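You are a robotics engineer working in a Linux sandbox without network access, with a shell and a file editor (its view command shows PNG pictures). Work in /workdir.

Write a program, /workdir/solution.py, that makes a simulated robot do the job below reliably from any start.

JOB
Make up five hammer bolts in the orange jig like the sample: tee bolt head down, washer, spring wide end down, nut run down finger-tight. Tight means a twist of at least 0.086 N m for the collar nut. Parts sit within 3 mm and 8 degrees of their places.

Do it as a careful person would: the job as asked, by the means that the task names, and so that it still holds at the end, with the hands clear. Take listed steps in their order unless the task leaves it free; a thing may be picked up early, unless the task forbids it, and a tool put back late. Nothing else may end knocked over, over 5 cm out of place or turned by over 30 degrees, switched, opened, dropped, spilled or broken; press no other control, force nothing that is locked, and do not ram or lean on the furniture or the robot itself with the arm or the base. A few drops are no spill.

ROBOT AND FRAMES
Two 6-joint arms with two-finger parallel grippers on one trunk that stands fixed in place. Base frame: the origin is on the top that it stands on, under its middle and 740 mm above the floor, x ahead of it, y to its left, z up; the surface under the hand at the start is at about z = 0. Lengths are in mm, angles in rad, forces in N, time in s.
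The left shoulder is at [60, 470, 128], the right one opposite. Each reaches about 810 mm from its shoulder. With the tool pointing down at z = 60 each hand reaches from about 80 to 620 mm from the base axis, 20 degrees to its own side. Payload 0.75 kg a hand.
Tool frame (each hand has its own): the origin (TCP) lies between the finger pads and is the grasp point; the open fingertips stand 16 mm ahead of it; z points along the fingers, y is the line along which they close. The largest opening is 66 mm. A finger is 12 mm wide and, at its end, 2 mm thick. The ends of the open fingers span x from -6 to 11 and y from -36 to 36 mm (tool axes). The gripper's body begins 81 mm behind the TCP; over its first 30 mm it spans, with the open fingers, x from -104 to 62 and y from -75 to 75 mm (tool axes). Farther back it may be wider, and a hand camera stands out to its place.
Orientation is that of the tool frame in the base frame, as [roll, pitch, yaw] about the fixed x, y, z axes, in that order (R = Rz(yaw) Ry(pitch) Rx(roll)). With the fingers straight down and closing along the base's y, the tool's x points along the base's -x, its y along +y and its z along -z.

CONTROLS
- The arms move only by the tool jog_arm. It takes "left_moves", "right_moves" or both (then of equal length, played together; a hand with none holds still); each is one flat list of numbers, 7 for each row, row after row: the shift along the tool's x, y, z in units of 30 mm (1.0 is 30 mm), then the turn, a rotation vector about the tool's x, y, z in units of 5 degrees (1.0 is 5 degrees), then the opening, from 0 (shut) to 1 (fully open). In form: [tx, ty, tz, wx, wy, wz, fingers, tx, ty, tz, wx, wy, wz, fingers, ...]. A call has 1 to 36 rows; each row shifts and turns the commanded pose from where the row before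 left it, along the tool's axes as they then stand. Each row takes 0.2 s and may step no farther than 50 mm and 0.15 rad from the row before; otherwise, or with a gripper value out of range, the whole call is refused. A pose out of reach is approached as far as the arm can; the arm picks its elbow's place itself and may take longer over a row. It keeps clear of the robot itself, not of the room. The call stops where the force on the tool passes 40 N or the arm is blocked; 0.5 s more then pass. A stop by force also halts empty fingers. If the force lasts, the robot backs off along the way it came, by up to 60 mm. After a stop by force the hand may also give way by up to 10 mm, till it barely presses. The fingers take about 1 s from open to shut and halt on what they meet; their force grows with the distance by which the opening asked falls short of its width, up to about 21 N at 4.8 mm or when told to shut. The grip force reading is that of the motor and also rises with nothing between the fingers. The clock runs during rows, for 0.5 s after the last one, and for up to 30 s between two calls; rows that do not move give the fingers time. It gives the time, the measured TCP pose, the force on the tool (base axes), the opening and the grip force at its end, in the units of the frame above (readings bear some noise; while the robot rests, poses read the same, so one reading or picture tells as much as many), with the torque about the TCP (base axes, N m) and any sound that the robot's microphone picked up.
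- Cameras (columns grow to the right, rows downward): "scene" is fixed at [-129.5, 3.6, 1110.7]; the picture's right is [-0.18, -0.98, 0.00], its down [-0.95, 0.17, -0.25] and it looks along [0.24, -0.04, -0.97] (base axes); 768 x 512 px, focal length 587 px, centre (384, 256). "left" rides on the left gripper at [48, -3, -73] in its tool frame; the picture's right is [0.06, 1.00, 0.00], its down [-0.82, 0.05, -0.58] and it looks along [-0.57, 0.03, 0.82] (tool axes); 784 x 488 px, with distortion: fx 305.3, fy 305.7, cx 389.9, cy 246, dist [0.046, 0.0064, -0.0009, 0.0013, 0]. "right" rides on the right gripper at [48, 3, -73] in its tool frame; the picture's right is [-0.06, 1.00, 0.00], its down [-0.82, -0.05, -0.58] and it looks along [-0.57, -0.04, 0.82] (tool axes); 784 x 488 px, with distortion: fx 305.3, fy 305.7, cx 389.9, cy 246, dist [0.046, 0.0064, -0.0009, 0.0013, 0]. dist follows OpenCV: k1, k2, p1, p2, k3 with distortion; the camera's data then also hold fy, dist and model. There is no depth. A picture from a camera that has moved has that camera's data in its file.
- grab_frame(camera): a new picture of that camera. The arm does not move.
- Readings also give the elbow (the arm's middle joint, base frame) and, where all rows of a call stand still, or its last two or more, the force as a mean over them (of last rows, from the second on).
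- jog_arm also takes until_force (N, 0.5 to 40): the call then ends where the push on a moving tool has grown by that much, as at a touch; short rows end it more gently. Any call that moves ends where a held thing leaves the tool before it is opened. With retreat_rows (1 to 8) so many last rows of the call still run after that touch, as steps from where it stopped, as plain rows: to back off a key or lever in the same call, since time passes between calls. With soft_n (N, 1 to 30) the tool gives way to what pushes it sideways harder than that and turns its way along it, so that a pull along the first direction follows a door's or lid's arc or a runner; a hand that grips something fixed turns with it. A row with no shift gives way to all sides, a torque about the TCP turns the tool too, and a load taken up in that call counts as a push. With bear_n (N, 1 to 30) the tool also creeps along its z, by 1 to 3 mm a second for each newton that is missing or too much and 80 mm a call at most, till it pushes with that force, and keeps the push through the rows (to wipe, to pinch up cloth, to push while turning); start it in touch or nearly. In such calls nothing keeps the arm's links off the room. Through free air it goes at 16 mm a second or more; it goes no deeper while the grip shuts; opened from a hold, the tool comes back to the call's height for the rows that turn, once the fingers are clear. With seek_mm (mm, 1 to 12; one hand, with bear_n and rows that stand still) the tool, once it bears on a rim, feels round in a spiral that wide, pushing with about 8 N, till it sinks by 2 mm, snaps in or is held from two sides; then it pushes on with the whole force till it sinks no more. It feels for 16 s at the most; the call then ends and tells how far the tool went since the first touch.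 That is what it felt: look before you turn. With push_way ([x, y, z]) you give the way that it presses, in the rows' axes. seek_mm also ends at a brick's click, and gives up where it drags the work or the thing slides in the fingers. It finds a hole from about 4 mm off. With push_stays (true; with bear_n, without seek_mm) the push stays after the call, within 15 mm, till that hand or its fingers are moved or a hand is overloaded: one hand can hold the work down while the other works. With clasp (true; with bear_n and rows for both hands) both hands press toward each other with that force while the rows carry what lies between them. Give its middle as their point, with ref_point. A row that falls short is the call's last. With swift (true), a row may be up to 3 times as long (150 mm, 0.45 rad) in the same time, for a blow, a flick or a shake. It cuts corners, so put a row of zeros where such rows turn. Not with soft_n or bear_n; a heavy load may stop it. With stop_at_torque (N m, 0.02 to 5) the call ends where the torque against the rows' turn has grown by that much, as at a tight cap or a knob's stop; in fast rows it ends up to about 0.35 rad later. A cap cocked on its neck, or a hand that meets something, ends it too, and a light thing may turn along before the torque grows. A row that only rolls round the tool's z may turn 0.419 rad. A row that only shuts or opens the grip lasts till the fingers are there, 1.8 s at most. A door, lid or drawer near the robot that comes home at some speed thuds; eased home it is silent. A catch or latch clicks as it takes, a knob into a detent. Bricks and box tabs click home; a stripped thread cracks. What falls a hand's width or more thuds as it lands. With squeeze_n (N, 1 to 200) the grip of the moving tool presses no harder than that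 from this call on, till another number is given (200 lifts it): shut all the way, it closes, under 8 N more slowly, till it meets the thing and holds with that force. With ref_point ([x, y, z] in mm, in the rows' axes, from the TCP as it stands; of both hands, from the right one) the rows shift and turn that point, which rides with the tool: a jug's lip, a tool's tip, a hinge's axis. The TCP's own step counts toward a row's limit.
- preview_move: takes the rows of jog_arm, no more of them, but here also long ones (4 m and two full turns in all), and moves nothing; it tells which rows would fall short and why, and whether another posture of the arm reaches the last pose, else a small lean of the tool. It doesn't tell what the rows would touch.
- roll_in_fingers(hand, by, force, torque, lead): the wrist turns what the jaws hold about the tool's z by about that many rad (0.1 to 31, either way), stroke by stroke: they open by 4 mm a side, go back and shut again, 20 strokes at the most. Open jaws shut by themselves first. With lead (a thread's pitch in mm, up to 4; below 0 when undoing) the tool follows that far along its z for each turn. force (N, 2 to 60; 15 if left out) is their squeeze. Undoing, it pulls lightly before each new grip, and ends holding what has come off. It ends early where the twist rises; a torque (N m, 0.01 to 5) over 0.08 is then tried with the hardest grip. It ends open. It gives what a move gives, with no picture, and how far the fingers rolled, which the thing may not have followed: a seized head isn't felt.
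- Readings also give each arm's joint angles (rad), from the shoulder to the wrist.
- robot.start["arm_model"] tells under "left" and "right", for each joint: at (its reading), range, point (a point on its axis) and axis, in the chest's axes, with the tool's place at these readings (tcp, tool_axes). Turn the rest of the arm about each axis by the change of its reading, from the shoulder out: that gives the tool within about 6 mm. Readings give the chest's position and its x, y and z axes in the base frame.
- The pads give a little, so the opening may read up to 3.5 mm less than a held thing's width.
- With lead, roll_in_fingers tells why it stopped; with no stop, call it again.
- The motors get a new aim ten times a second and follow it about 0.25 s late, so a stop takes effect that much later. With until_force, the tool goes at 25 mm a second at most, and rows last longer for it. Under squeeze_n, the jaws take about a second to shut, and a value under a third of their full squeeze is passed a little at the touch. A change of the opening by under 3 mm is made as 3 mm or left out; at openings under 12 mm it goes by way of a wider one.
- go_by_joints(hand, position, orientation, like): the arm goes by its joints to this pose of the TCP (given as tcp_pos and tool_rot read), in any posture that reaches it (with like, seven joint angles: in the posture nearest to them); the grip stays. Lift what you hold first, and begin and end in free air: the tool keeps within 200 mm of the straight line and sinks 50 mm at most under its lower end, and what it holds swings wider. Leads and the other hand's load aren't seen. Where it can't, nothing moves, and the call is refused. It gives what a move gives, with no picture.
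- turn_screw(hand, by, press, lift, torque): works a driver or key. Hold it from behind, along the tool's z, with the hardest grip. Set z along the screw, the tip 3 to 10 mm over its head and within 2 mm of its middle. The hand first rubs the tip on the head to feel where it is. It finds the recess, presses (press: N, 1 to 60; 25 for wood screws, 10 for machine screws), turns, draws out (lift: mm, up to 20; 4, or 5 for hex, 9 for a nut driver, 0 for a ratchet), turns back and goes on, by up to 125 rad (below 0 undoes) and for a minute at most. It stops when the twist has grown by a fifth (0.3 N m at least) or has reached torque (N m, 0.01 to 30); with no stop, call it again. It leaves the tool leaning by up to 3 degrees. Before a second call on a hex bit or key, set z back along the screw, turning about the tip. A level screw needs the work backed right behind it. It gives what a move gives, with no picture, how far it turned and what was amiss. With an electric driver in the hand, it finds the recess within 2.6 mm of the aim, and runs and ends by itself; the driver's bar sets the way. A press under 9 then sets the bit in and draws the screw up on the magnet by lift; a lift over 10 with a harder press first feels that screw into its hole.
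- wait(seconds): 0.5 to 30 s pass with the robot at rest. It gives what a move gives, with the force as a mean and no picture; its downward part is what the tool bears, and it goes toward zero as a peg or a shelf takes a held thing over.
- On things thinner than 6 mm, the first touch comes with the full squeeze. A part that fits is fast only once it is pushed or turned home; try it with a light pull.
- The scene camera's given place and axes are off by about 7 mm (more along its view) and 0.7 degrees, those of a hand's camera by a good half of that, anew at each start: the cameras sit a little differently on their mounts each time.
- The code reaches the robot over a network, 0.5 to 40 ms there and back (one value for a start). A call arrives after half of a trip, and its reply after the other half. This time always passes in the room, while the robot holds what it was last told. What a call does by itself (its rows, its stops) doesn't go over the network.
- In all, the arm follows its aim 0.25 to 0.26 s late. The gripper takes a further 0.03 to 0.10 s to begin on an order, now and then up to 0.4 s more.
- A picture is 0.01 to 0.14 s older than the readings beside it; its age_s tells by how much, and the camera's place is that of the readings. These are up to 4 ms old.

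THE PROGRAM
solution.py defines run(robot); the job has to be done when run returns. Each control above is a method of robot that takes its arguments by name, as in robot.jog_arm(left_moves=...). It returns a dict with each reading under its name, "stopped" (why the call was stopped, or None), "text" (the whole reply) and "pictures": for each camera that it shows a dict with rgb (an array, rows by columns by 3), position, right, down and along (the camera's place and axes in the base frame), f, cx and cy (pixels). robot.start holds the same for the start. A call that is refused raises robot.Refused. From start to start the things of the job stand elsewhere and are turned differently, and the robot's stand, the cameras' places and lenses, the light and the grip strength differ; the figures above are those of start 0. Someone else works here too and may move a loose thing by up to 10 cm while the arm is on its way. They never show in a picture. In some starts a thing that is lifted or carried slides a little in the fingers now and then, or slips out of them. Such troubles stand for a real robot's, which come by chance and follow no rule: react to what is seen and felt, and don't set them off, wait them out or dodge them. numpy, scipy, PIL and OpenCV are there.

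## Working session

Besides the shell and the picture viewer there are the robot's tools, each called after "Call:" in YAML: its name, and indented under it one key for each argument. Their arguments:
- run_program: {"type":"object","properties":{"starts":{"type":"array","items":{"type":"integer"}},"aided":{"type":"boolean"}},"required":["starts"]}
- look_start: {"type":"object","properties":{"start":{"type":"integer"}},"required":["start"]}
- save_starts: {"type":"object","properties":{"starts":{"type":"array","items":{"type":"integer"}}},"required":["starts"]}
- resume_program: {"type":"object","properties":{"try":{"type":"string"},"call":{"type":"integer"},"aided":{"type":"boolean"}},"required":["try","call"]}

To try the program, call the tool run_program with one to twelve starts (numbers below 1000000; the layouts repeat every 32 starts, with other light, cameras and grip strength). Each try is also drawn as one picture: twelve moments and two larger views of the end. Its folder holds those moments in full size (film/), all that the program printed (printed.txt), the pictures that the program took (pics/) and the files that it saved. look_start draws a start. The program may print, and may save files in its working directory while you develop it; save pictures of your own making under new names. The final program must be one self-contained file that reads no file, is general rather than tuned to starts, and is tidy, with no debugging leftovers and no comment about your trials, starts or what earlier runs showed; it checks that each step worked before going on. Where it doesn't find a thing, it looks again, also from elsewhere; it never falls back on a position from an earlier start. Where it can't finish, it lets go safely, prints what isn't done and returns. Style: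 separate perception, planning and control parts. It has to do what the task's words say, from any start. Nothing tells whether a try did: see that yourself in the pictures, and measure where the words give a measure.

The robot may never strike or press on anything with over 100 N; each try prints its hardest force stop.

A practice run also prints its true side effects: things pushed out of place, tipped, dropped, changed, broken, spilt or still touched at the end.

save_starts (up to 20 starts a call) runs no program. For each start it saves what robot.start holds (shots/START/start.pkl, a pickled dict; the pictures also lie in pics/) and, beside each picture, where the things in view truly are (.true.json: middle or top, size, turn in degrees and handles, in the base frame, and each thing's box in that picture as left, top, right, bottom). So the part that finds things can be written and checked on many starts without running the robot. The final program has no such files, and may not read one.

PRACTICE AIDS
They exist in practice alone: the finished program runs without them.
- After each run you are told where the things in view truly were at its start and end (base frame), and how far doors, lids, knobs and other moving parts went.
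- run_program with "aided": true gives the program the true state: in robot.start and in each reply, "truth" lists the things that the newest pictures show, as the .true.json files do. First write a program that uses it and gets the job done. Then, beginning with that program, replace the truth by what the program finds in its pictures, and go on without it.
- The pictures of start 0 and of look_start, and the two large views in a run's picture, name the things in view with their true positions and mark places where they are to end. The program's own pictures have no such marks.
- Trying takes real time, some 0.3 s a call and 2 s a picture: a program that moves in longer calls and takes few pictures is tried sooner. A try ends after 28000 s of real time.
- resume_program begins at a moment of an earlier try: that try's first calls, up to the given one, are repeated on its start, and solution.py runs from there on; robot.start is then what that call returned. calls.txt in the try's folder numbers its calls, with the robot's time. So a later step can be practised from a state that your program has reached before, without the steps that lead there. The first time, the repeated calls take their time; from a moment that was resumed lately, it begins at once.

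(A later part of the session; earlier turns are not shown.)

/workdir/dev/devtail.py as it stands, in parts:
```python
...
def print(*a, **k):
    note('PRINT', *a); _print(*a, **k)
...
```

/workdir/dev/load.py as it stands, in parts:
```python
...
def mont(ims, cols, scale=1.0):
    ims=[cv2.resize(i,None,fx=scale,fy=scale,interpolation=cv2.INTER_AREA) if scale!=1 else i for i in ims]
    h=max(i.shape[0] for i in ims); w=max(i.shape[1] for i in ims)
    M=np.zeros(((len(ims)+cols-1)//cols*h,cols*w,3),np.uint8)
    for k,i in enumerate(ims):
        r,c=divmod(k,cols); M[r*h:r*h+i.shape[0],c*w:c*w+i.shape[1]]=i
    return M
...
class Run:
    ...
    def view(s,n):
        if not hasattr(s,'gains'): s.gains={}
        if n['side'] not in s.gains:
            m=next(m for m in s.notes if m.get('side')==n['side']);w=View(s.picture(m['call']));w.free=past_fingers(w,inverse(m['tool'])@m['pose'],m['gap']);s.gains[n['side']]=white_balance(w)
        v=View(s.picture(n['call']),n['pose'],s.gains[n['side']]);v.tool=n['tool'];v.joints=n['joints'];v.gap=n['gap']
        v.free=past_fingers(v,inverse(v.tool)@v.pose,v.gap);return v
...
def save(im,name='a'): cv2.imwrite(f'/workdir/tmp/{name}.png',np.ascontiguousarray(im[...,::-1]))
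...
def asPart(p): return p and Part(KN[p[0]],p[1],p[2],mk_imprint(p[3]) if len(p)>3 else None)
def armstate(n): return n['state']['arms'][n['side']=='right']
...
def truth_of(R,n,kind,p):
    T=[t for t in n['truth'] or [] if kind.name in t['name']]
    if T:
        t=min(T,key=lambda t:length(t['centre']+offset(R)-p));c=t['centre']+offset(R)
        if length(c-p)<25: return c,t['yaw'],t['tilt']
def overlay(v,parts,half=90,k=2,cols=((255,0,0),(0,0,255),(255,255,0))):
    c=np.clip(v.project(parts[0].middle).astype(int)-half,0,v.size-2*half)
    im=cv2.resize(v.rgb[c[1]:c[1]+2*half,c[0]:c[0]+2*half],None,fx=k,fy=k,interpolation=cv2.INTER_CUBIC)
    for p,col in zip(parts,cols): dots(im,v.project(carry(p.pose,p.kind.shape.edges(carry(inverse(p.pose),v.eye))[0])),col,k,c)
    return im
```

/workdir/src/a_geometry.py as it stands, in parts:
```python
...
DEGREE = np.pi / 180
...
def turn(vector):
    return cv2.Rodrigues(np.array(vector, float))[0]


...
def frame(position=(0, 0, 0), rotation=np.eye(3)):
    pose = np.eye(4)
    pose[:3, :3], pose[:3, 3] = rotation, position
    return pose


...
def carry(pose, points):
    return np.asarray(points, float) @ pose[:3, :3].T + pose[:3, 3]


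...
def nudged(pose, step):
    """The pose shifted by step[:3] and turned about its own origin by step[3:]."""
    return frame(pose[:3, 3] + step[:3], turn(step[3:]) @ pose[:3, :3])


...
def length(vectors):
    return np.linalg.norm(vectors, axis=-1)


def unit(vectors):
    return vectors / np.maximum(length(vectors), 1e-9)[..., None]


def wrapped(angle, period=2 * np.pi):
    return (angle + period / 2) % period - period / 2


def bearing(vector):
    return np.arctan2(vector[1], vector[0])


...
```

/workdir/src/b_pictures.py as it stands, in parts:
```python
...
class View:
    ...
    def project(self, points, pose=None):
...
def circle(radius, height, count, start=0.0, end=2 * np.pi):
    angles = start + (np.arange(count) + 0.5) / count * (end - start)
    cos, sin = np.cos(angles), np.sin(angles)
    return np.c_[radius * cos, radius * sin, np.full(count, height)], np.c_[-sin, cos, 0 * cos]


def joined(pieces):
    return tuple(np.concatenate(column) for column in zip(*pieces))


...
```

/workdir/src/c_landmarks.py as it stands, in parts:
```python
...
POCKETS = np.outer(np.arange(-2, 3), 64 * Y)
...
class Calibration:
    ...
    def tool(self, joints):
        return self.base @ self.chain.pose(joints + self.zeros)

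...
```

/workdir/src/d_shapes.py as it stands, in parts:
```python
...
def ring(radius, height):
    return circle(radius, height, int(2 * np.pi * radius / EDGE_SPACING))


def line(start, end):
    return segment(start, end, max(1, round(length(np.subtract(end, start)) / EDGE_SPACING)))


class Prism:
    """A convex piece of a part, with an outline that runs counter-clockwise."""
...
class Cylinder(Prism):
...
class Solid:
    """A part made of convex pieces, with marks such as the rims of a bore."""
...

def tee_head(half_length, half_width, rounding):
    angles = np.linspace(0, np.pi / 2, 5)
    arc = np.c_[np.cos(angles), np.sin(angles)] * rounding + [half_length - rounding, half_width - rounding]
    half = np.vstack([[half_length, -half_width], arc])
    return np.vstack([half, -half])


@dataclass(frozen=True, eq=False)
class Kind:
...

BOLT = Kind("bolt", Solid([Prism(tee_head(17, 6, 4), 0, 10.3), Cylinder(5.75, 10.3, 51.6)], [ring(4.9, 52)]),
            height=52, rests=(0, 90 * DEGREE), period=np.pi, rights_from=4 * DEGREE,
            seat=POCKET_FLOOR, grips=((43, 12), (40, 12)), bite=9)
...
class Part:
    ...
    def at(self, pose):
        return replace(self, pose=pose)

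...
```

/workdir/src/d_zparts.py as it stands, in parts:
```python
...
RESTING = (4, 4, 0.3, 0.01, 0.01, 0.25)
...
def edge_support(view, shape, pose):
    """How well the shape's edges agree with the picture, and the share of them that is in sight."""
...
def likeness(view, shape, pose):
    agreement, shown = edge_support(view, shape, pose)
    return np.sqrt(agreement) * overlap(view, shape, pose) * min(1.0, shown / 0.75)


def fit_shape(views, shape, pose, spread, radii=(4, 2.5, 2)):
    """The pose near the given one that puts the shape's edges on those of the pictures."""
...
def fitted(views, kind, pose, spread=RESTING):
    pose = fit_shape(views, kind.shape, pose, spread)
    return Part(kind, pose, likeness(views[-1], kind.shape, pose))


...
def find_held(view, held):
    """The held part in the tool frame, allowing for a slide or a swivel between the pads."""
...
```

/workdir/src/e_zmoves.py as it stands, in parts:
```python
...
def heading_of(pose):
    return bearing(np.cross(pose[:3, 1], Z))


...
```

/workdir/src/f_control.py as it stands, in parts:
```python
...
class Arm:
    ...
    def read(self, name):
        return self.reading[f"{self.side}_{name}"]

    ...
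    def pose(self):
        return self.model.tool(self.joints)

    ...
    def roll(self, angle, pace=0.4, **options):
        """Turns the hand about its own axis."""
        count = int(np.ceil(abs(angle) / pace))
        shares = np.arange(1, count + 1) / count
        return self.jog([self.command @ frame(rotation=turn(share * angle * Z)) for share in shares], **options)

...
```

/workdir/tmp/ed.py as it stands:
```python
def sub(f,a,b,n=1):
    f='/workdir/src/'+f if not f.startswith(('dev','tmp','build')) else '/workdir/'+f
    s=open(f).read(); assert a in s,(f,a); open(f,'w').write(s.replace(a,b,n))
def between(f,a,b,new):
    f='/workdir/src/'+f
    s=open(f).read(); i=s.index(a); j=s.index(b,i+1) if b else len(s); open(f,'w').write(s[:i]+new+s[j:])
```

View /workdir/tmp/a.png

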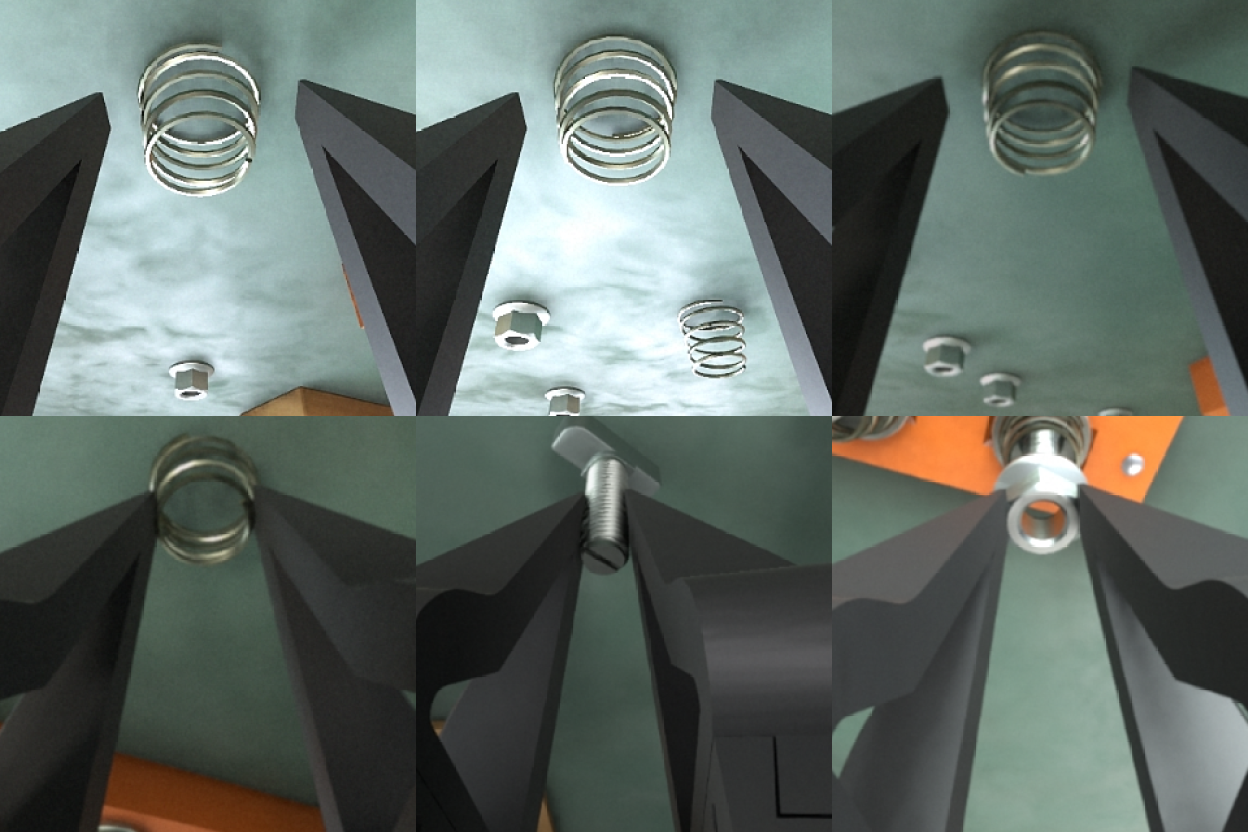

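```bash
cd /workdir; cat dev/state.py | head -40; cat > tmp/v1.py <<'E'
exec(open('/workdir/dev/load.py').read())
ims=[]
for r,cs in (('018_start3',(221,227)),('018_start6',(186,192))):
    R=Run(r)
    for c in cs:
        n=[n for n in R.notes if n['call']==c][0];v=R.view(n)
        h=asPart(armstate(n)['held'])
        if h:
            h=find_held(v,h);p=h.at(v.tool@h.pose)
            print(r,c,'bolt',p.pose[:3,3],'yaw',bearing(p.pose[:3,0])/DEGREE,'tilt',p.tilt/DEGREE,'inhand',h.pose[:3,3],bearing(h.pose[:3,0])/DEGREE, 'heading',heading_of(v.tool)/DEGREE)
            f=fitted([v],BOLT,p.pose,(1.5,1.5,1.5,.03,.03,.2));print('   model fit',f.pose[:3,3],bearing(f.pose[:3,0])/DEGREE,f.score)
            ims.append(overlay(v,[p],half=110,k=3))
        else:
            L=[asPart(p) for p in n['state']['loose']];p=min(L,key=lambda p:length(p.middle-v.tool[:3,3]));p=fitted([v],BOLT,p.pose)
            print(r,c,'low',p.pose[:3,3],bearing(p.pose[:3,0])/DEGREE,p.tilt/DEGREE,truth_of(R,n,BOLT,p.middle))
            ims.append(overlay(v,[p],half=110,k=3))
save(mont(ims,2,.9))
E
python3 tmp/v1.py
```

```text
def dump_state(b):
    P = lambda p: (p.kind.name, p.pose, p.score, p.imprint and p.imprint.__dict__)
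    return dict(arms=[dict(model={k: v for k, v in a.model.__dict__.items() if k != 'chain'}, sag=a.sag, command=a.command, gains=a.gains, opening=a.opening, held=a.held and P(a.held)) for a in b.arms],
                fixtures=b.fixtures and (b.fixtures.racks, b.fixtures.stands), loose=[P(p) for p in b.loose], stacks=[[P(p) for p in s] for s in b.stacks],
                active=b.active and b.active.side, more=dict(tight=b.tight, unsure=b.unsure, stale=b.stale, surveys=b.surveys))
def load_state(b, d):
    K = {k.name: k for k in KINDS}; P = lambda p: Part(K[p[0]], p[1], p[2], mk_imprint(p[3]) if len(p) > 3 else None)
    b.__dict__.update(d.get('more', dict(stale=False)))
    for a, s in zip(b.arms, d['arms']):
        a.model.__dict__.update(s['model']); a.sag, a.command, a.gains, a.opening = s['sag'], s['command'], s['gains'], s['opening']
        a.fingers = a.opening; a.held = s.get('held') and P(s['held']); a.grip_gap = a.held.width - 2 if a.held else 66
        if a.side == d['active']: b.active = a
    b.fixtures = d['fixtures'] and Fixtures(*d['fixtures']); b.loose = [P(p) for p in d['loose']]; b.stacks = [[P(p) for p in s] for s in d['stacks']]
def mk_imprint(d):
    if not d: return None
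    i = Imprint.__new__(Imprint); i.__dict__.update(d); return i
018_start3 221 low [-178.86   26.18   -0.76] 158.76339272852874 1.9842085709719792 (array([-180.,   24.,   26.]), 150.0, 0)
018_start3 227 bolt [  2.28 -64.19  37.  ] yaw 89.80672514520785 tilt 2.630416065155481 inhand [-0.02 -0.96 49.73] 120.33386107235275 heading 30.144305928087974
   model fit [  2.3  -64.8   36.86] 89.99375564205639 0.42457391626401175
018_start6 186 low [-117.03  101.67   -0.36] 164.03860499165614 1.7452132032782033 (array([-120.,   99.,   26.]), 150.0, 0)
018_start6 192 bolt [   0.93 -129.34   39.26] yaw 90.36768802539586 tilt 2.379317685063401 inhand [ 6.43 -0.75 49.68] 119.20628517947605 heading 29.743699807576455
   model fit [   0.98 -129.3    38.3 ] 91.46335185274202 0.3262035962246237
```

View /workdir/tmp/a.png

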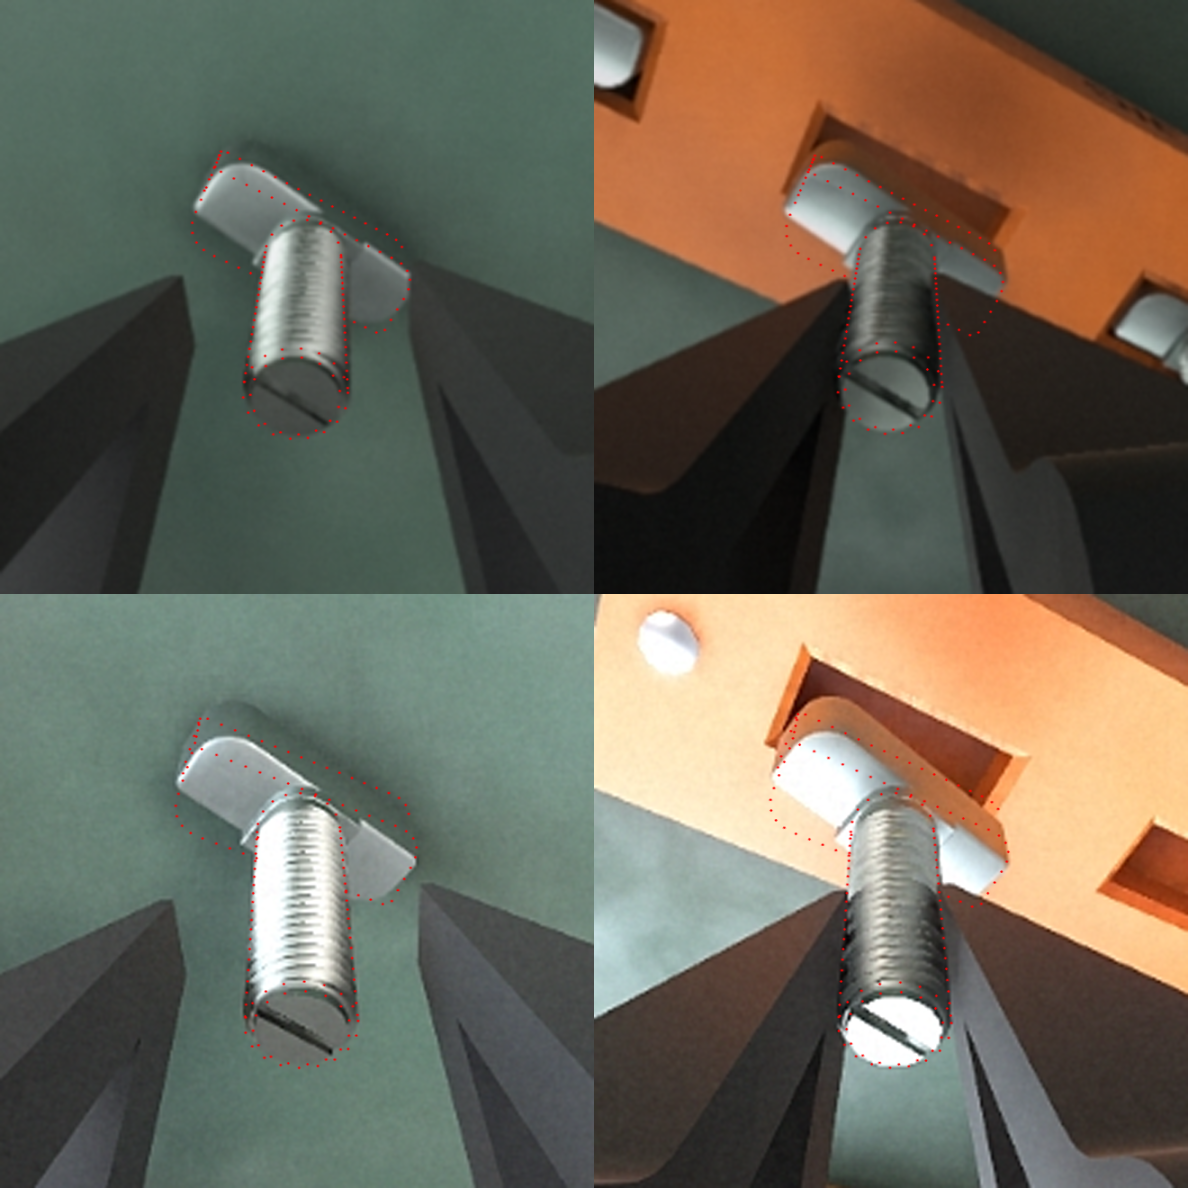

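```bash
cd /workdir; cat > tmp/v1.py <<'E'
exec(open('/workdir/dev/load.py').read())
ims=[]
for r in ('018_start0','018_start1','018_start3','018_start4','018_start6','018_start7'):
    R=Run(r)
    for n in R.notes:
        if n['tag']=='low':
            v=R.view(n)
            L=[asPart(p) for p in n['state']['loose']];p=min(L,key=lambda p:length(p.middle-v.tool[:3,3]))
            if p.kind is not BOLT: continue
            t=truth_of(R,n,BOLT,p.middle);f=fitted([v],BOLT,p.pose)
            if t: print(r,n['call'],'hover',round(wrapped(bearing(p.pose[:3,0])/DEGREE-t[1],180),1),'low',round(wrapped(bearing(f.pose[:3,0])/DEGREE-t[1],180),1),'rel',round(wrapped(bearing(f.pose[:3,0])-heading_of(v.tool),np.pi)/DEGREE),round(f.score,2), round(p.floor))
            c=v.project(carry(p.pose,14*Z)).astype(int)
            if r[-1] in '067': ims.append(cv2.resize(v.rgb[c[1]-45:c[1]+55,c[0]-50:c[0]+50],None,fx=3,fy=3,interpolation=cv2.INTER_CUBIC))
save(mont(ims[:20],5,.9))
E
python3 tmp/v1.py
```

```text
018_start0 86 hover 5.6 low 3.1 rel 88 0.64 0
018_start0 115 hover -2.8 low -0.2 rel -27 0.61 6
018_start0 137 hover 1.1 low 0.5 rel -31 0.54 6
018_start0 166 hover -5.3 low -1.2 rel 64 0.48 -1
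018_start0 191 hover 4.7 low 0.7 rel -64 0.62 6
018_start0 213 hover -1.7 low 0.1 rel 2 0.6 0
018_start1 88 hover 6.1 low 2.3 rel -64 0.53 0
018_start1 114 hover 0.2 low 0.4 rel -30 0.62 6
018_start1 140 hover 0.5 low 0.7 rel -90 0.6 6
018_start1 171 hover 0.2 low 0.1 rel -30 0.61 6
018_start1 189 hover -0.3 low 1.8 rel 2 0.61 0
018_start1 216 hover 0.5 low 0.9 rel -60 0.59 6
018_start1 236 hover -0.5 low 1.2 rel 2 0.63 0
018_start3 85 hover -1.1 low -1.0 rel 30 0.52 0
018_start3 106 hover 0.3 low 0.1 rel -30 0.63 6
018_start3 132 hover 0.5 low 0.7 rel -30 0.59 6
018_start3 156 hover 0.4 low 1.0 rel -59 0.58 6
018_start3 174 hover 0.9 low 1.1 rel -90 0.55 0
018_start3 199 hover -0.2 low -0.3 rel 60 0.53 0
018_start3 221 hover 9.3 low 8.8 rel 59 0.6 -1
018_start3 255 hover -4.6 low -4.0 rel 31 0.57 -1
018_start4 84 hover 3.0 low 0.7 rel -32 0.62 6
018_start4 114 hover 0.0 low 0.8 rel -59 0.64 6
018_start4 133 hover -0.5 low 0.3 rel -29 0.59 6
018_start4 151 hover 6.4 low 5.9 rel -31 0.5 0
018_start4 210 hover 0.8 low 0.7 rel 0 0.71 0
018_start4 226 hover -3.6 low -3.6 rel 30 0.63 0
018_start6 87 hover -4.6 low -2.5 rel 2 0.6 0
018_start6 114 hover -1.4 low -1.4 rel -30 0.68 6
018_start6 141 hover -0.4 low -0.2 rel -30 0.57 6
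018_start6 167 hover 0.7 low 0.9 rel 30 0.58 0
018_start6 186 hover 10.6 low 14.0 rel 63 0.47 -1
018_start6 228 hover -4.3 low -0.9 rel 63 0.51 0
018_start6 259 hover -0.4 low -0.2 rel -30 0.63 6
018_start6 277 hover 5.8 low 5.7 rel 0 0.6 0
018_start7 89 hover -3.6 low 1.3 rel -55 0.48 0
018_start7 114 hover 3.6 low 1.0 rel 27 0.55 0
018_start7 145 hover -0.2 low -1.6 rel 59 0.53 6
018_start7 179 hover -0.5 low 0.7 rel 1 0.62 0
018_start7 209 hover 3.3 low 0.5 rel -33 0.62 6
018_start7 228 hover -1.7 low 2.3 rel 4 0.57 0
```

View /workdir/tmp/a.png

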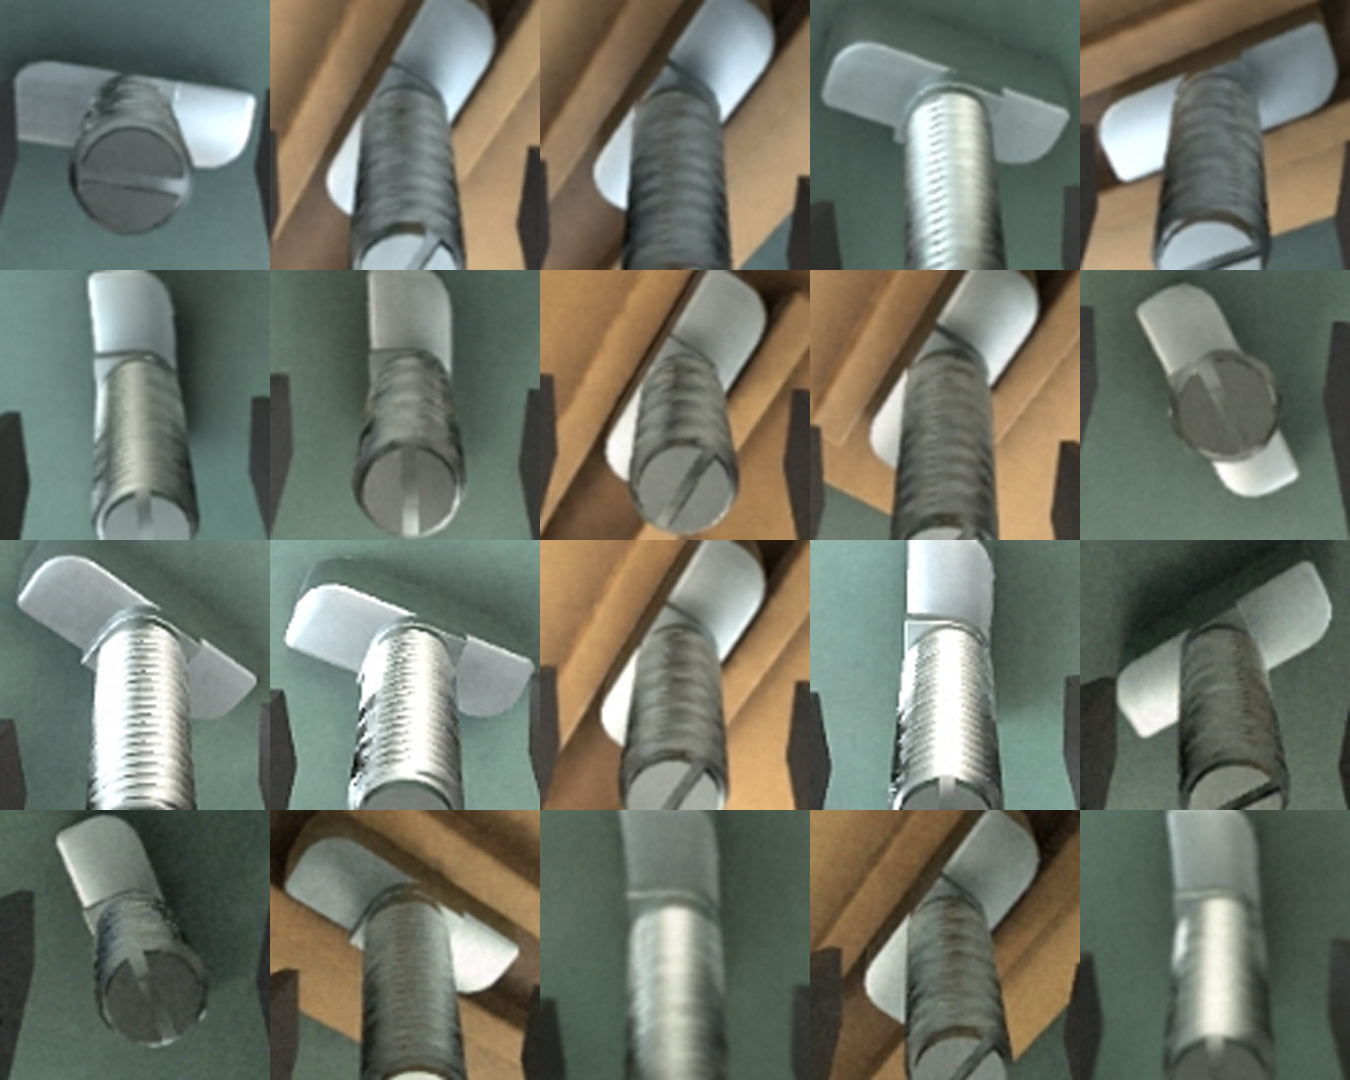

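```bash
cd /workdir; sed -n 1,186p src/b_pictures.py | grep -n "def \|class " ; cat > tmp/v2.py <<'E'
exec(open('/workdir/dev/load.py').read())
D=[]
for r in ('018_start0','018_start1','018_start3','018_start4','018_start6','018_start7'):
    R=Run(r)
    for n in R.notes:
        if n['tag']=='low':
            L=[asPart(p) for p in n['state']['loose']];p=min(L,key=lambda p:length(p.middle-n['tool'][:3,3]))
            if p.kind is not BOLT: continue
            t=truth_of(R,n,BOLT,p.middle)
            if t and p.floor<3: D.append((R.view(n),p,t))
print(len(D))
def head(L,W,r,r2=0.5):
    a=np.linspace(-np.pi/2,0,5);arc=np.c_[np.cos(a),np.sin(a)]*r+[L-r,-W+r]
    half=np.vstack([arc,[L,W]]);return np.vstack([half,-half])
def model(L=17,W=6,r=4,h=8,neck=10.3,nl=6,R=5.75,top=51.6,tr=4.9,slot=.7):
    pieces=[Prism(head(L,W,r),0,h),Cylinder(R,max(neck,h),top)]
    if neck>h: pieces.append(Prism(head(nl,W,min(nl,W)-.01),h,neck))
    marks=[ring(tr,52)]+([line([-4.5,s,52],[4.5,s,52]) for s in (-slot,slot)] if slot else [])
    return Solid(pieces,marks)
def ev(**k):
    m=model(**k);S=[];E=[]
    for v,p,t in D:
        pose=fit_shape([v],m,p.pose,RESTING);S.append(edge_support(v,m,pose)[0]);E.append(wrapped(bearing(pose[:3,0])/DEGREE-t[1],180))
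    return np.round([np.mean(S),np.std(E),abs(np.array(E)).max()],3).tolist()
print('old',np.mean([edge_support(v,BOLT.shape,fit_shape([v],BOLT.shape,p.pose,RESTING))[0] for v,p,t in D]))
for h in (6,7,8,9,10.3): print('h',h,ev(h=h,neck=0))
for neck in (9,10,11,12): print('neck',neck,ev(h=7,neck=neck))
for r in (3,4,5,6): print('r',r,ev(h=7,neck=0,r=r-.01))
for slot in (0,.5,.7,.9): print('slot',slot,ev(h=7,neck=0,slot=slot))
E
python3 tmp/v2.py
```

```text
10:class View:
13:    def __init__(self, picture, pose=None, gains=(1, 1, 1)):
24:    def eye(self):
27:    def seen_from(self, pose):
34:    def colour(self):
38:    def metal(self):
51:    def near_metal(self):
54:    def project(self, points, pose=None):
66:    def rays(self, pixels):
71:    def on_level(self, pixels, height):
76:    def lookup(self, image, pixels):
80:    def shows(self, pixels, border=4):
84:    def sample(self, pixels):
89:    def edge_field(self, blur):
100:    def outline(self, points, tangents, pose=None):
106:    def agreement(self, pixels, normals, blur):
112:    def trace(self, pixels, normals, reach, judge):
130:def white_balance(view):
137:def rise(profile):
142:def any_edge(profile, nearness):
147:def redness(colour):
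151:def greenness(colour):
155:def warmth(colour):
159:def segment(start, end, count):
166:def circle(radius, height, count, start=0.0, end=2 * np.pi):
172:def joined(pieces):
176:def fit_edges(misses, x, steps, spread, scale, rounds=4):
23
old 0.4705322470816872
h 6 [0.47, 4.283, 10.768]
h 7 [0.481, 3.873, 9.097]
h 8 [0.491, 3.341, 8.259]
h 9 [0.5, 3.089, 8.163]
h 10.3 [0.497, 3.624, 9.853]
neck 9 [0.469, 3.6, 9.213]
neck 10 [0.466, 3.701, 9.193]
neck 11 [0.466, 3.716, 9.23]
neck 12 [0.466, 3.744, 8.888]
r 3 [0.466, 3.806, 9.393]
r 4 [0.48, 3.859, 9.127]
r 5 [0.487, 3.722, 9.192]
r 6 [0.486, 3.94, 9.223]
slot 0 [0.483, 3.966, 9.245]
slot 0.5 [0.477, 3.949, 9.1]
slot 0.7 [0.481, 3.873, 9.097]
slot 0.9 [0.48, 3.885, 9.191]
```

```bash
cd /workdir; cat > tmp/v3.py <<'E'
exec(open('/workdir/tmp/v2.py').read().split("print('old'")[0])
ims=[]
SH=Solid([Cylinder(5.75,12,51.6)],[ring(4.9,52)])
for v,p,t in D[:18]:
    pose=frame(p.pose[:3,3]*[1,1,0],turn(t[1]*DEGREE*Z))
    pose=fit_shape([v],SH,pose,(3,3,.01,.001,.001,.001))
    g=np.stack(np.meshgrid(np.arange(-22,22,.15),np.arange(12,-12,-.15),[10.]),-1)[:,:,0]
    px=v.project(carry(pose,g.reshape(-1,3))).reshape(g.shape[:2]+(2,)).astype(np.float32)
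    im=cv2.remap(v.rgb,px[...,0],px[...,1],cv2.INTER_CUBIC)
    o=head(17,6,4);cv2.polylines(im,[np.int32(np.c_[(o[:,0]+22)/.15,(12-o[:,1])/.15])],True,(255,0,0),1)
    ims.append(im)
save(mont(ims,4,1))
E
python3 tmp/v3.py
```

```text
23
```

View /workdir/tmp/a.png

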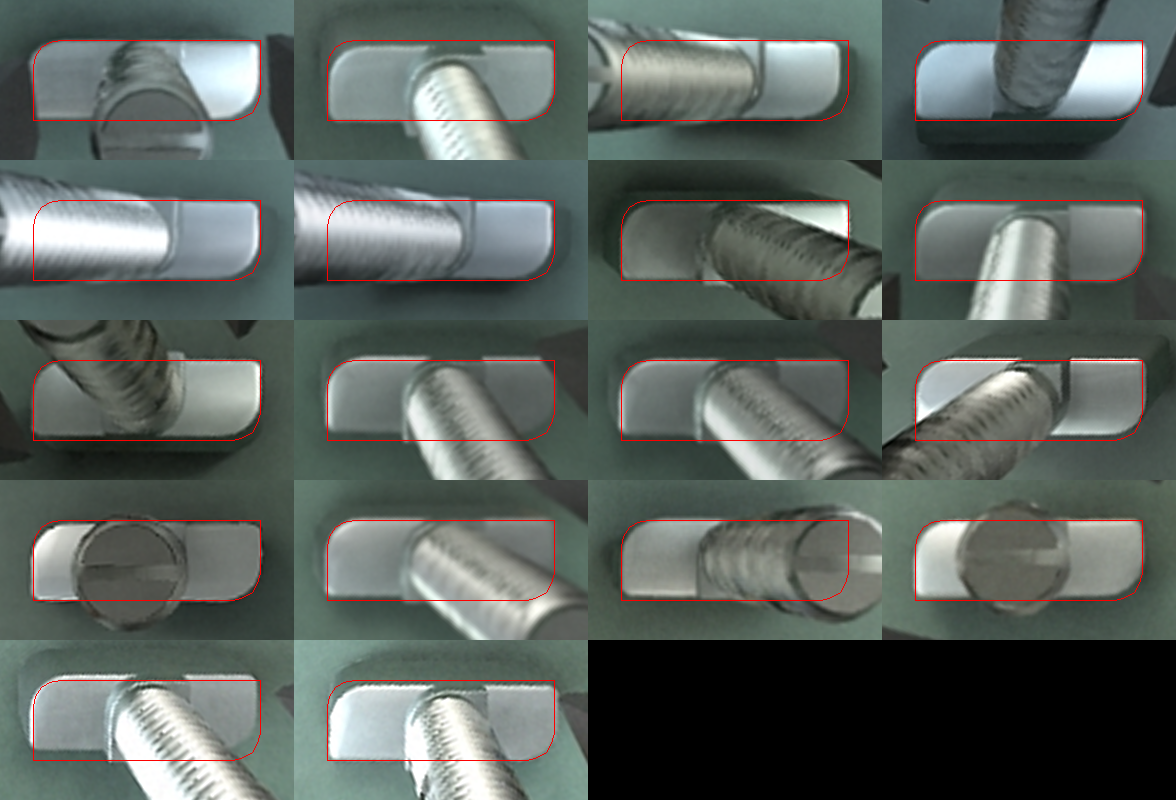

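```bash
cd /workdir; cat > tmp/v4.py <<'E'
exec(open('/workdir/tmp/v2.py').read().split("print('old'")[0])
H=[]
for r in ('018_start0','018_start1','018_start3','018_start4','018_start6','018_start7'):
    R=Run(r)
    for n in R.notes:
        if n['tag']=='hover':
            L=[asPart(p) for p in n['state']['loose']];p=min(L,key=lambda p:length((p.middle-n['tool'][:3,3])[:2]))
            if p.kind is not BOLT: continue
            t=truth_of(R,n,BOLT,p.middle)
            if t: H.append((R.view(n),p,t))
def mk(h=10,r=5,neck=13,bottom=True,slot=.7,nr=5.9):
    m=model(h=h,r=r,neck=neck,slot=slot)
    if not bottom:
        for P in (m.pieces[0],m.pieces[2]) if neck>h else m.pieces[:1]:
            P.fixed_edges=joined([line([*a,P.high],[*b,P.high]) for a,b in zip(P.outline,np.roll(P.outline,-1,0))])
    return m
def ev2(m,D,starts=(0,)):
    S=[];E=[];K=[]
    for v,p,t in D:
        poses=[fit_shape([v],m,nudged(p.pose,np.r_[0,0,0,0,0,s*DEGREE]),RESTING) for s in starts]
        pose=max(poses,key=lambda q:edge_support(v,m,q)[0]);S.append(edge_support(v,m,pose)[0]);K.append(likeness(v,m,pose));E.append(wrapped(bearing(pose[:3,0])/DEGREE-t[1],180))
    return np.round([np.mean(S),np.mean(K),np.std(E),abs(np.array(E)).max()],2).tolist()
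print('old',ev2(BOLT.shape,D),ev2(BOLT.shape,H))
for k in (dict(),dict(neck=0),dict(bottom=False),dict(bottom=False,neck=0),dict(bottom=False,neck=0,slot=0)):
    m=mk(**k);print(k,ev2(m,D),ev2(m,D,(-9,0,9)),ev2(m,H),ev2(m,H,(-9,0,9)))
E
python3 tmp/v4.py
```

```text
23
old [0.47, 0.57, 3.9, 14.04] [0.52, 0.6, 4.04, 12.16]
{} [0.49, 0.58, 2.87, 7.9] [0.51, 0.6, 2.34, 7.65] [0.54, 0.62, 3.37, 11.65] [0.56, 0.63, 2.99, 10.91]
{'neck': 0} [0.51, 0.6, 3.17, 8.59] [0.53, 0.61, 2.29, 6.28] [0.56, 0.63, 3.39, 12.52] [0.58, 0.64, 2.63, 7.18]
{'bottom': False} [0.55, 0.62, 2.38, 6.6] [0.58, 0.63, 1.94, 6.46] [0.61, 0.65, 2.81, 10.45] [0.62, 0.67, 2.05, 9.04]
{'bottom': False, 'neck': 0} [0.57, 0.63, 2.19, 5.96] [0.58, 0.64, 1.78, 5.96] [0.62, 0.66, 2.82, 11.02] [0.63, 0.67, 2.12, 7.77]
{'bottom': False, 'neck': 0, 'slot': 0} [0.57, 0.64, 2.37, 7.56] [0.59, 0.64, 1.35, 3.43] [0.63, 0.67, 2.86, 10.37] [0.64, 0.68, 2.24, 7.97]
```

```bash
cd /workdir; cat > tmp/v5.py <<'E'
exec(open('/workdir/tmp/v4.py').read().split("print('old',ev2")[0])
def spun(v,m,pose):
    pose=fit_shape([v],m,pose,RESTING)
    c=[pose@frame(rotation=turn(s*DEGREE*Z)) for s in np.arange(-16,17,2)]
    pose=max(c,key=lambda q:edge_support(v,m,q)[0])
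    return fit_shape([v],m,pose,RESTING,(2.5,2))
ims=[]
for k in (dict(bottom=False,neck=0),dict(bottom=False,neck=0,slot=0),dict(neck=0,slot=0)):
  m=mk(**k)
  for DD in (D,H):
    E=[]
    for v,p,t in DD:
        q=spun(v,m,p.pose);e=wrapped(bearing(q[:3,0])/DEGREE-t[1],180);E.append(e)
        if abs(e)>2.5 and k==dict(bottom=False,neck=0,slot=0): ims.append(overlay(v,[Part(replace(BOLT,shape=m),q)],half=70,k=3))
    print(k,np.round(np.std(E),2),np.round(sorted(np.abs(E))[-6:],1))
save(mont(ims[:9],3,.9))
E
python3 tmp/v5.py
```

```text
23
{'bottom': False, 'neck': 0} 1.66 [1.9 2.6 2.9 3.2 3.3 3.6]
{'bottom': False, 'neck': 0} 2.58 [ 2.4  2.8  3.1  3.9  7.3 12.3]
{'bottom': False, 'neck': 0, 'slot': 0} 1.47 [1.7 2.  2.  2.6 3.4 4. ]
{'bottom': False, 'neck': 0, 'slot': 0} 2.59 [ 2.6  2.7  3.1  3.6  7.5 12.3]
{'neck': 0, 'slot': 0} 2.23 [2.3 2.7 3.  3.8 3.9 7.3]
{'neck': 0, 'slot': 0} 2.76 [ 3.4  3.8  4.1  4.1  7.2 12.7]
```

View /workdir/tmp/a.png

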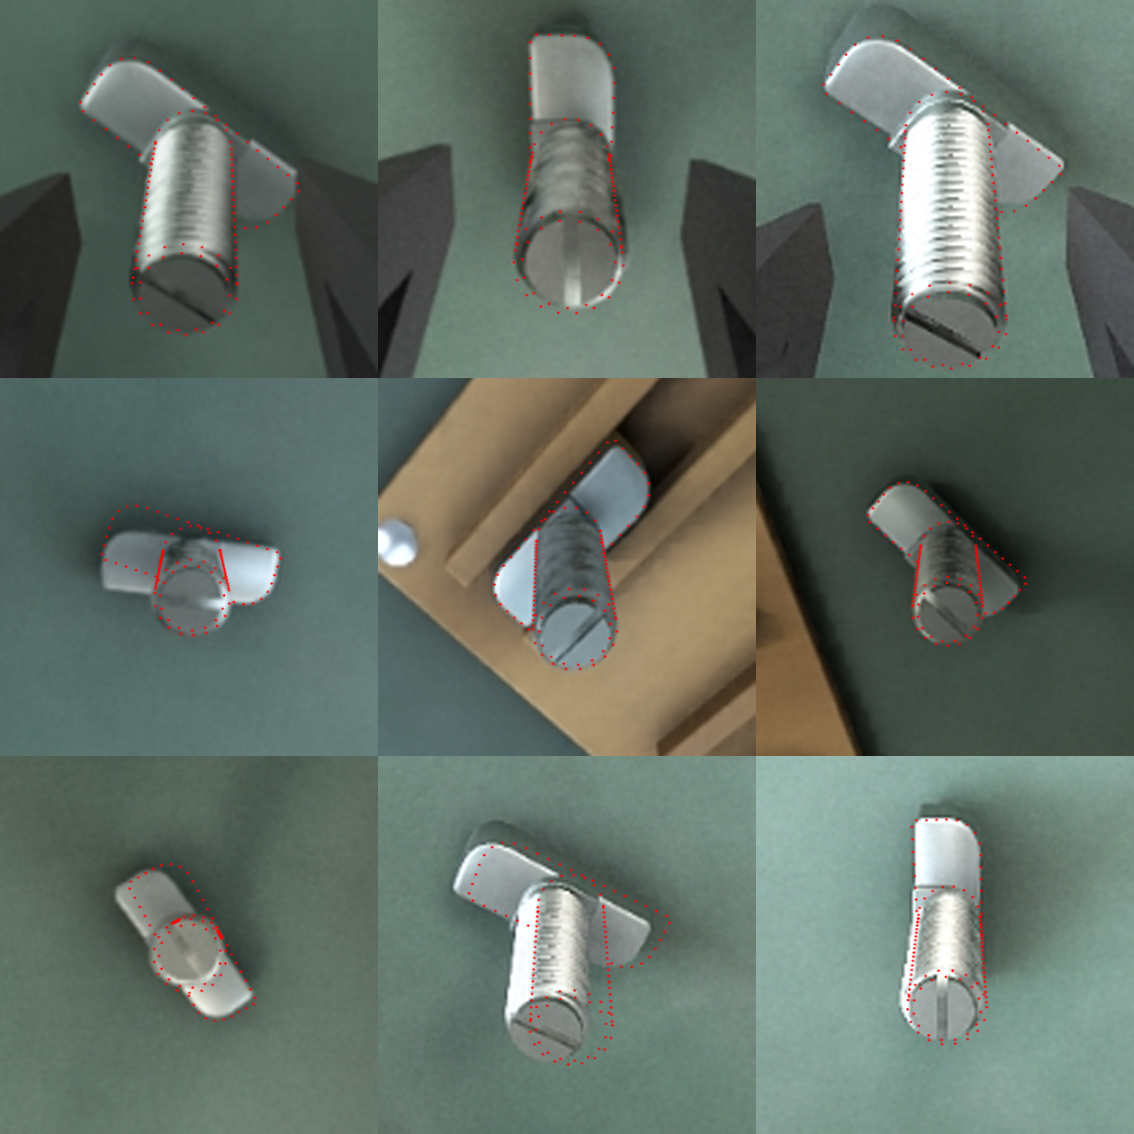

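```bash
cd /workdir; cat > tmp/e1.py <<'E'
exec(open('/workdir/tmp/ed.py').read())
between('d_shapes.py','def tee_head(','@dataclass(frozen=True','''class TeeHead(Prism):
    """A bolt's head, rounded at two corners. From above its flanks mirror the ground and don't show."""

    def __init__(self, half_length, half_width, rounding, height):
        arc = circle(rounding, 0, 5, -np.pi / 2, 0)[0][:, :2] + [half_length - rounding, rounding - half_width]
        half = np.vstack([arc, [half_length, half_width]])
        super().__init__(np.vstack([half, -half]), 0, height)

    def edges(self, eye):
        points, tangents = self.fixed_edges
        shown = points[:, 2] > (self.high - 0.1 if unit(eye)[2] > 0.5 else -1)
        return points[shown], tangents[shown]


''')
sub('d_shapes.py','Solid([Prism(tee_head(17, 6, 4), 0, 10.3), Cylinder(5.75, 10.3, 51.6)]','Solid([TeeHead(17, 6, 5, 10), Cylinder(5.75, 10, 51.6)]')
E
python3 tmp/e1.py; sed -n 155,186p src/b_pictures.py; sed -n 30,128p src/b_pictures.py
```

```text
def warmth(colour):
    return (colour[..., 0] - colour[..., 2]) / (colour.sum(-1) + 20)


def segment(start, end, count):
    """Edge points and their tangents along a straight piece."""
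    start, end = np.array(start, float), np.array(end, float)
    shares = (np.arange(count) + 0.5) / count
    return start + np.outer(shares, end - start), np.tile(unit(end - start), (count, 1))


def circle(radius, height, count, start=0.0, end=2 * np.pi):
    angles = start + (np.arange(count) + 0.5) / count * (end - start)
    cos, sin = np.cos(angles), np.sin(angles)
    return np.c_[radius * cos, radius * sin, np.full(count, height)], np.c_[-sin, cos, 0 * cos]


def joined(pieces):
    return tuple(np.concatenate(column) for column in zip(*pieces))


def fit_edges(misses, x, steps, spread, scale, rounds=4):
    """Robust Gauss-Newton on the misses (pixels), with a prior that holds x near zero.

    Returns x, the misses, and the information that they give on x."""
    prior = np.diag(1 / np.square(spread))
    for _ in range(rounds):
        miss, jacobian = slopes(misses, x, steps)
        weighted = jacobian.T / (1 + (miss / scale) ** 2) / (0.7 * scale) ** 2
        information = weighted @ jacobian
        x = x - np.linalg.solve(information + prior, weighted @ miss + prior @ x)
    return x, misses(x), information
        view.pose = pose
        return view

    @cached_property
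    def colour(self):
        return cv2.GaussianBlur(self.rgb * self.gains, (0, 0), 0.7)

    @cached_property
    def metal(self):
        """Per pixel, from 0 to 1: greyer, yellower or brighter than the table nearby, and not wood or orange."""
        green, warm, light = greenness(self.colour), warmth(self.colour), self.colour[..., 1]
        table = (green > 0.05) & (warm < 0.01) & self.free
        sums = (np.dstack([green, warm, light, table]) * table[..., None]).astype(np.float32)
        sums = cv2.GaussianBlur(cv2.resize(sums, None, fx=1 / 8, fy=1 / 8, interpolation=cv2.INTER_AREA), (0, 0), 4)
        sums = cv2.resize(sums, tuple(self.size.tolist())) + 0.02 * np.array([0.065, -0.04, np.median(light), 1])
        table_green, table_warm, table_light = np.moveaxis(sums[..., :3] / sums[..., 3:], 2, 0)
        unlike = np.max([(0.85 - green / table_green) / 0.17, (warm - table_warm - 0.014) / 0.018,
                         (light / table_light - 1.25) / 0.2], axis=0)
        return (np.clip(np.minimum(unlike, (0.13 - warm) / 0.05), 0, 1) * self.free).astype(np.float32)

    @cached_property
    def near_metal(self):
        return cv2.dilate(self.metal, np.ones((5, 5)))

    def project(self, points, pose=None):
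        pose = self.pose if pose is None else pose
        seen = (np.asarray(points, float) - pose[:3, 3]) @ pose[:3, :3]
        depth = np.maximum(seen[..., 2], 0.3 * length(seen))
        x, y = seen[..., 0] / depth, seen[..., 1] / depth
        k1, k2, p1, p2, k3 = self.distortion
        r = x * x + y * y
        gain = 1 + r * (k1 + r * (k2 + r * k3))
        bent = [x * gain + 2 * p1 * x * y + p2 * (r + 2 * x * x),
                y * gain + 2 * p2 * x * y + p1 * (r + 2 * y * y)]
        return np.stack(bent, -1) * self.focal + self.centre

    def rays(self, pixels):
        flat = (np.array(pixels, float).reshape(-1, 1, 2) - self.centre) / self.focal
        flat = cv2.undistortPoints(flat, np.eye(3), self.distortion).reshape(-1, 2)
        return np.c_[flat, np.ones(len(flat))] @ self.pose[:3, :3].T

    def on_level(self, pixels, height):
        """Where the rays through the pixels meet a level plane."""
        rays = self.rays(pixels)
        return self.eye + rays * ((height - self.eye[2]) / np.minimum(rays[:, 2], -1e-3))[:, None]

    def lookup(self, image, pixels):
        columns, rows = (np.clip(np.rint(pixels[..., i]), 0, self.size[i] - 1).astype(int) for i in (0, 1))
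        return image[rows, columns]

    def shows(self, pixels, border=4):
        inside = ((pixels >= border) & (pixels < self.size - border)).all(-1)
        return inside & self.lookup(self.free, pixels)

    def sample(self, pixels):
        pixels = pixels.astype(np.float32)
        return cv2.remap(self.colour, pixels[..., 0], pixels[..., 1], cv2.INTER_LINEAR,
                         borderMode=cv2.BORDER_REPLICATE)

    def edge_field(self, blur):
        """Per pixel, the edge's strength (0 to 1) times the cosine and sine of twice its angle."""
        cache = self.__dict__.setdefault("fields", {})
        if blur not in cache:
            dx, dy = (cv2.Sobel(self.colour, cv2.CV_32F, *order) / 8 for order in ((1, 0), (0, 1)))
            doubled = np.dstack([(dx * dx - dy * dy).sum(2), (2 * dx * dy).sum(2)])
            knee = 1.5 + 0.035 * cv2.blur(self.colour.mean(2), (9, 9))
            doubled /= (length(doubled) + knee * knee)[..., None]
            cache[blur] = cv2.GaussianBlur(doubled, (0, 0), blur)
        return cache[blur]

    def outline(self, points, tangents, pose=None):
        """The pixels of edge points and the edges' normals in the picture."""
        pixels = self.project(points, pose)
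        along = unit(self.project(points + 0.1 * tangents, pose) - pixels)
        return pixels, np.stack([-along[..., 1], along[..., 0]], -1)

    def agreement(self, pixels, normals, blur):
        """For each point, how well the picture has an edge with that normal there."""
        found = self.lookup(self.edge_field(blur), pixels)
        nx, ny = normals[..., 0], normals[..., 1]
        return found[..., 0] * (nx * nx - ny * ny) + found[..., 1] * 2 * nx * ny

    def trace(self, pixels, normals, reach, judge):
        """Searches along each normal for the edge that the judge rates best.

        Returns the edges' pixels and which of them were found."""
        offsets = np.arange(-reach - 3, reach + 3.01, 0.5)
        line = pixels[:, None] + normals[:, None] * offsets[:, None]
        aside = normals[:, None, ::-1] * [1, -1]
        profile = sum(self.sample(line + aside * k) for k in (-1, 0, 1)) / 3
        strength, weight = judge(profile, offsets / reach)
        peak = (strength >= np.roll(strength, 1, 1)) & (strength >= np.roll(strength, -1, 1))
        merit = strength * weight * peak * (abs(offsets) <= reach) * self.shows(line)
        best = np.clip(merit.argmax(1), 1, len(offsets) - 2)
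        rows = np.arange(len(best))
        before, top, after = (strength[rows, best + k] for k in (-1, 0, 1))
        finer = np.clip(0.5 * (before - after) / np.minimum(before - 2 * top + after, -1e-6), -1, 1)
        return pixels + normals * (offsets[best] + 0.5 * finer)[:, None], merit[rows, best] > 0
```

```bash
cd /workdir; cat > tmp/s1.py <<'E'
exec(open('/workdir/dev/load.py').read())
S=[]
for r in ('018_start0','018_start1','018_start3','018_start4','018_start6','018_start7'):
    R=Run(r);seen=set()
    for n in R.notes:
        if n['tag'] and n['tag'].startswith('stack') and len(n['tag'])==6:
            i=int(n['tag'][5]);S.append((R.view(n),i,len(n['state']['stacks'][i]),r,n['call']))
pickle.dump([(dict(pose=v.pose,r=r,call=c),i,k) for v,i,k,r,c in S],open('/workdir/tmp/stacks.pkl','wb'))
print(len(S),np.bincount([s[2] for s in S]))
if __name__=='__main__':
    ims=[]
    for k in (1,2,3,4):
        for v,i,kk,r,c in [s for s in S if s[2]==k][::3][:6]:
            p=v.project(POCKETS[i]+44*Z).astype(int);ims.append(cv2.resize(v.rgb[p[1]-55:p[1]+55,p[0]-55:p[0]+55],None,fx=2,fy=2,interpolation=cv2.INTER_CUBIC))
        ims+=[ims[0]*0]*(-len(ims)%6)
    save(mont(ims,6))
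E
python3 tmp/s1.py
```

```text
76 [ 0 22 19 24 11]
```

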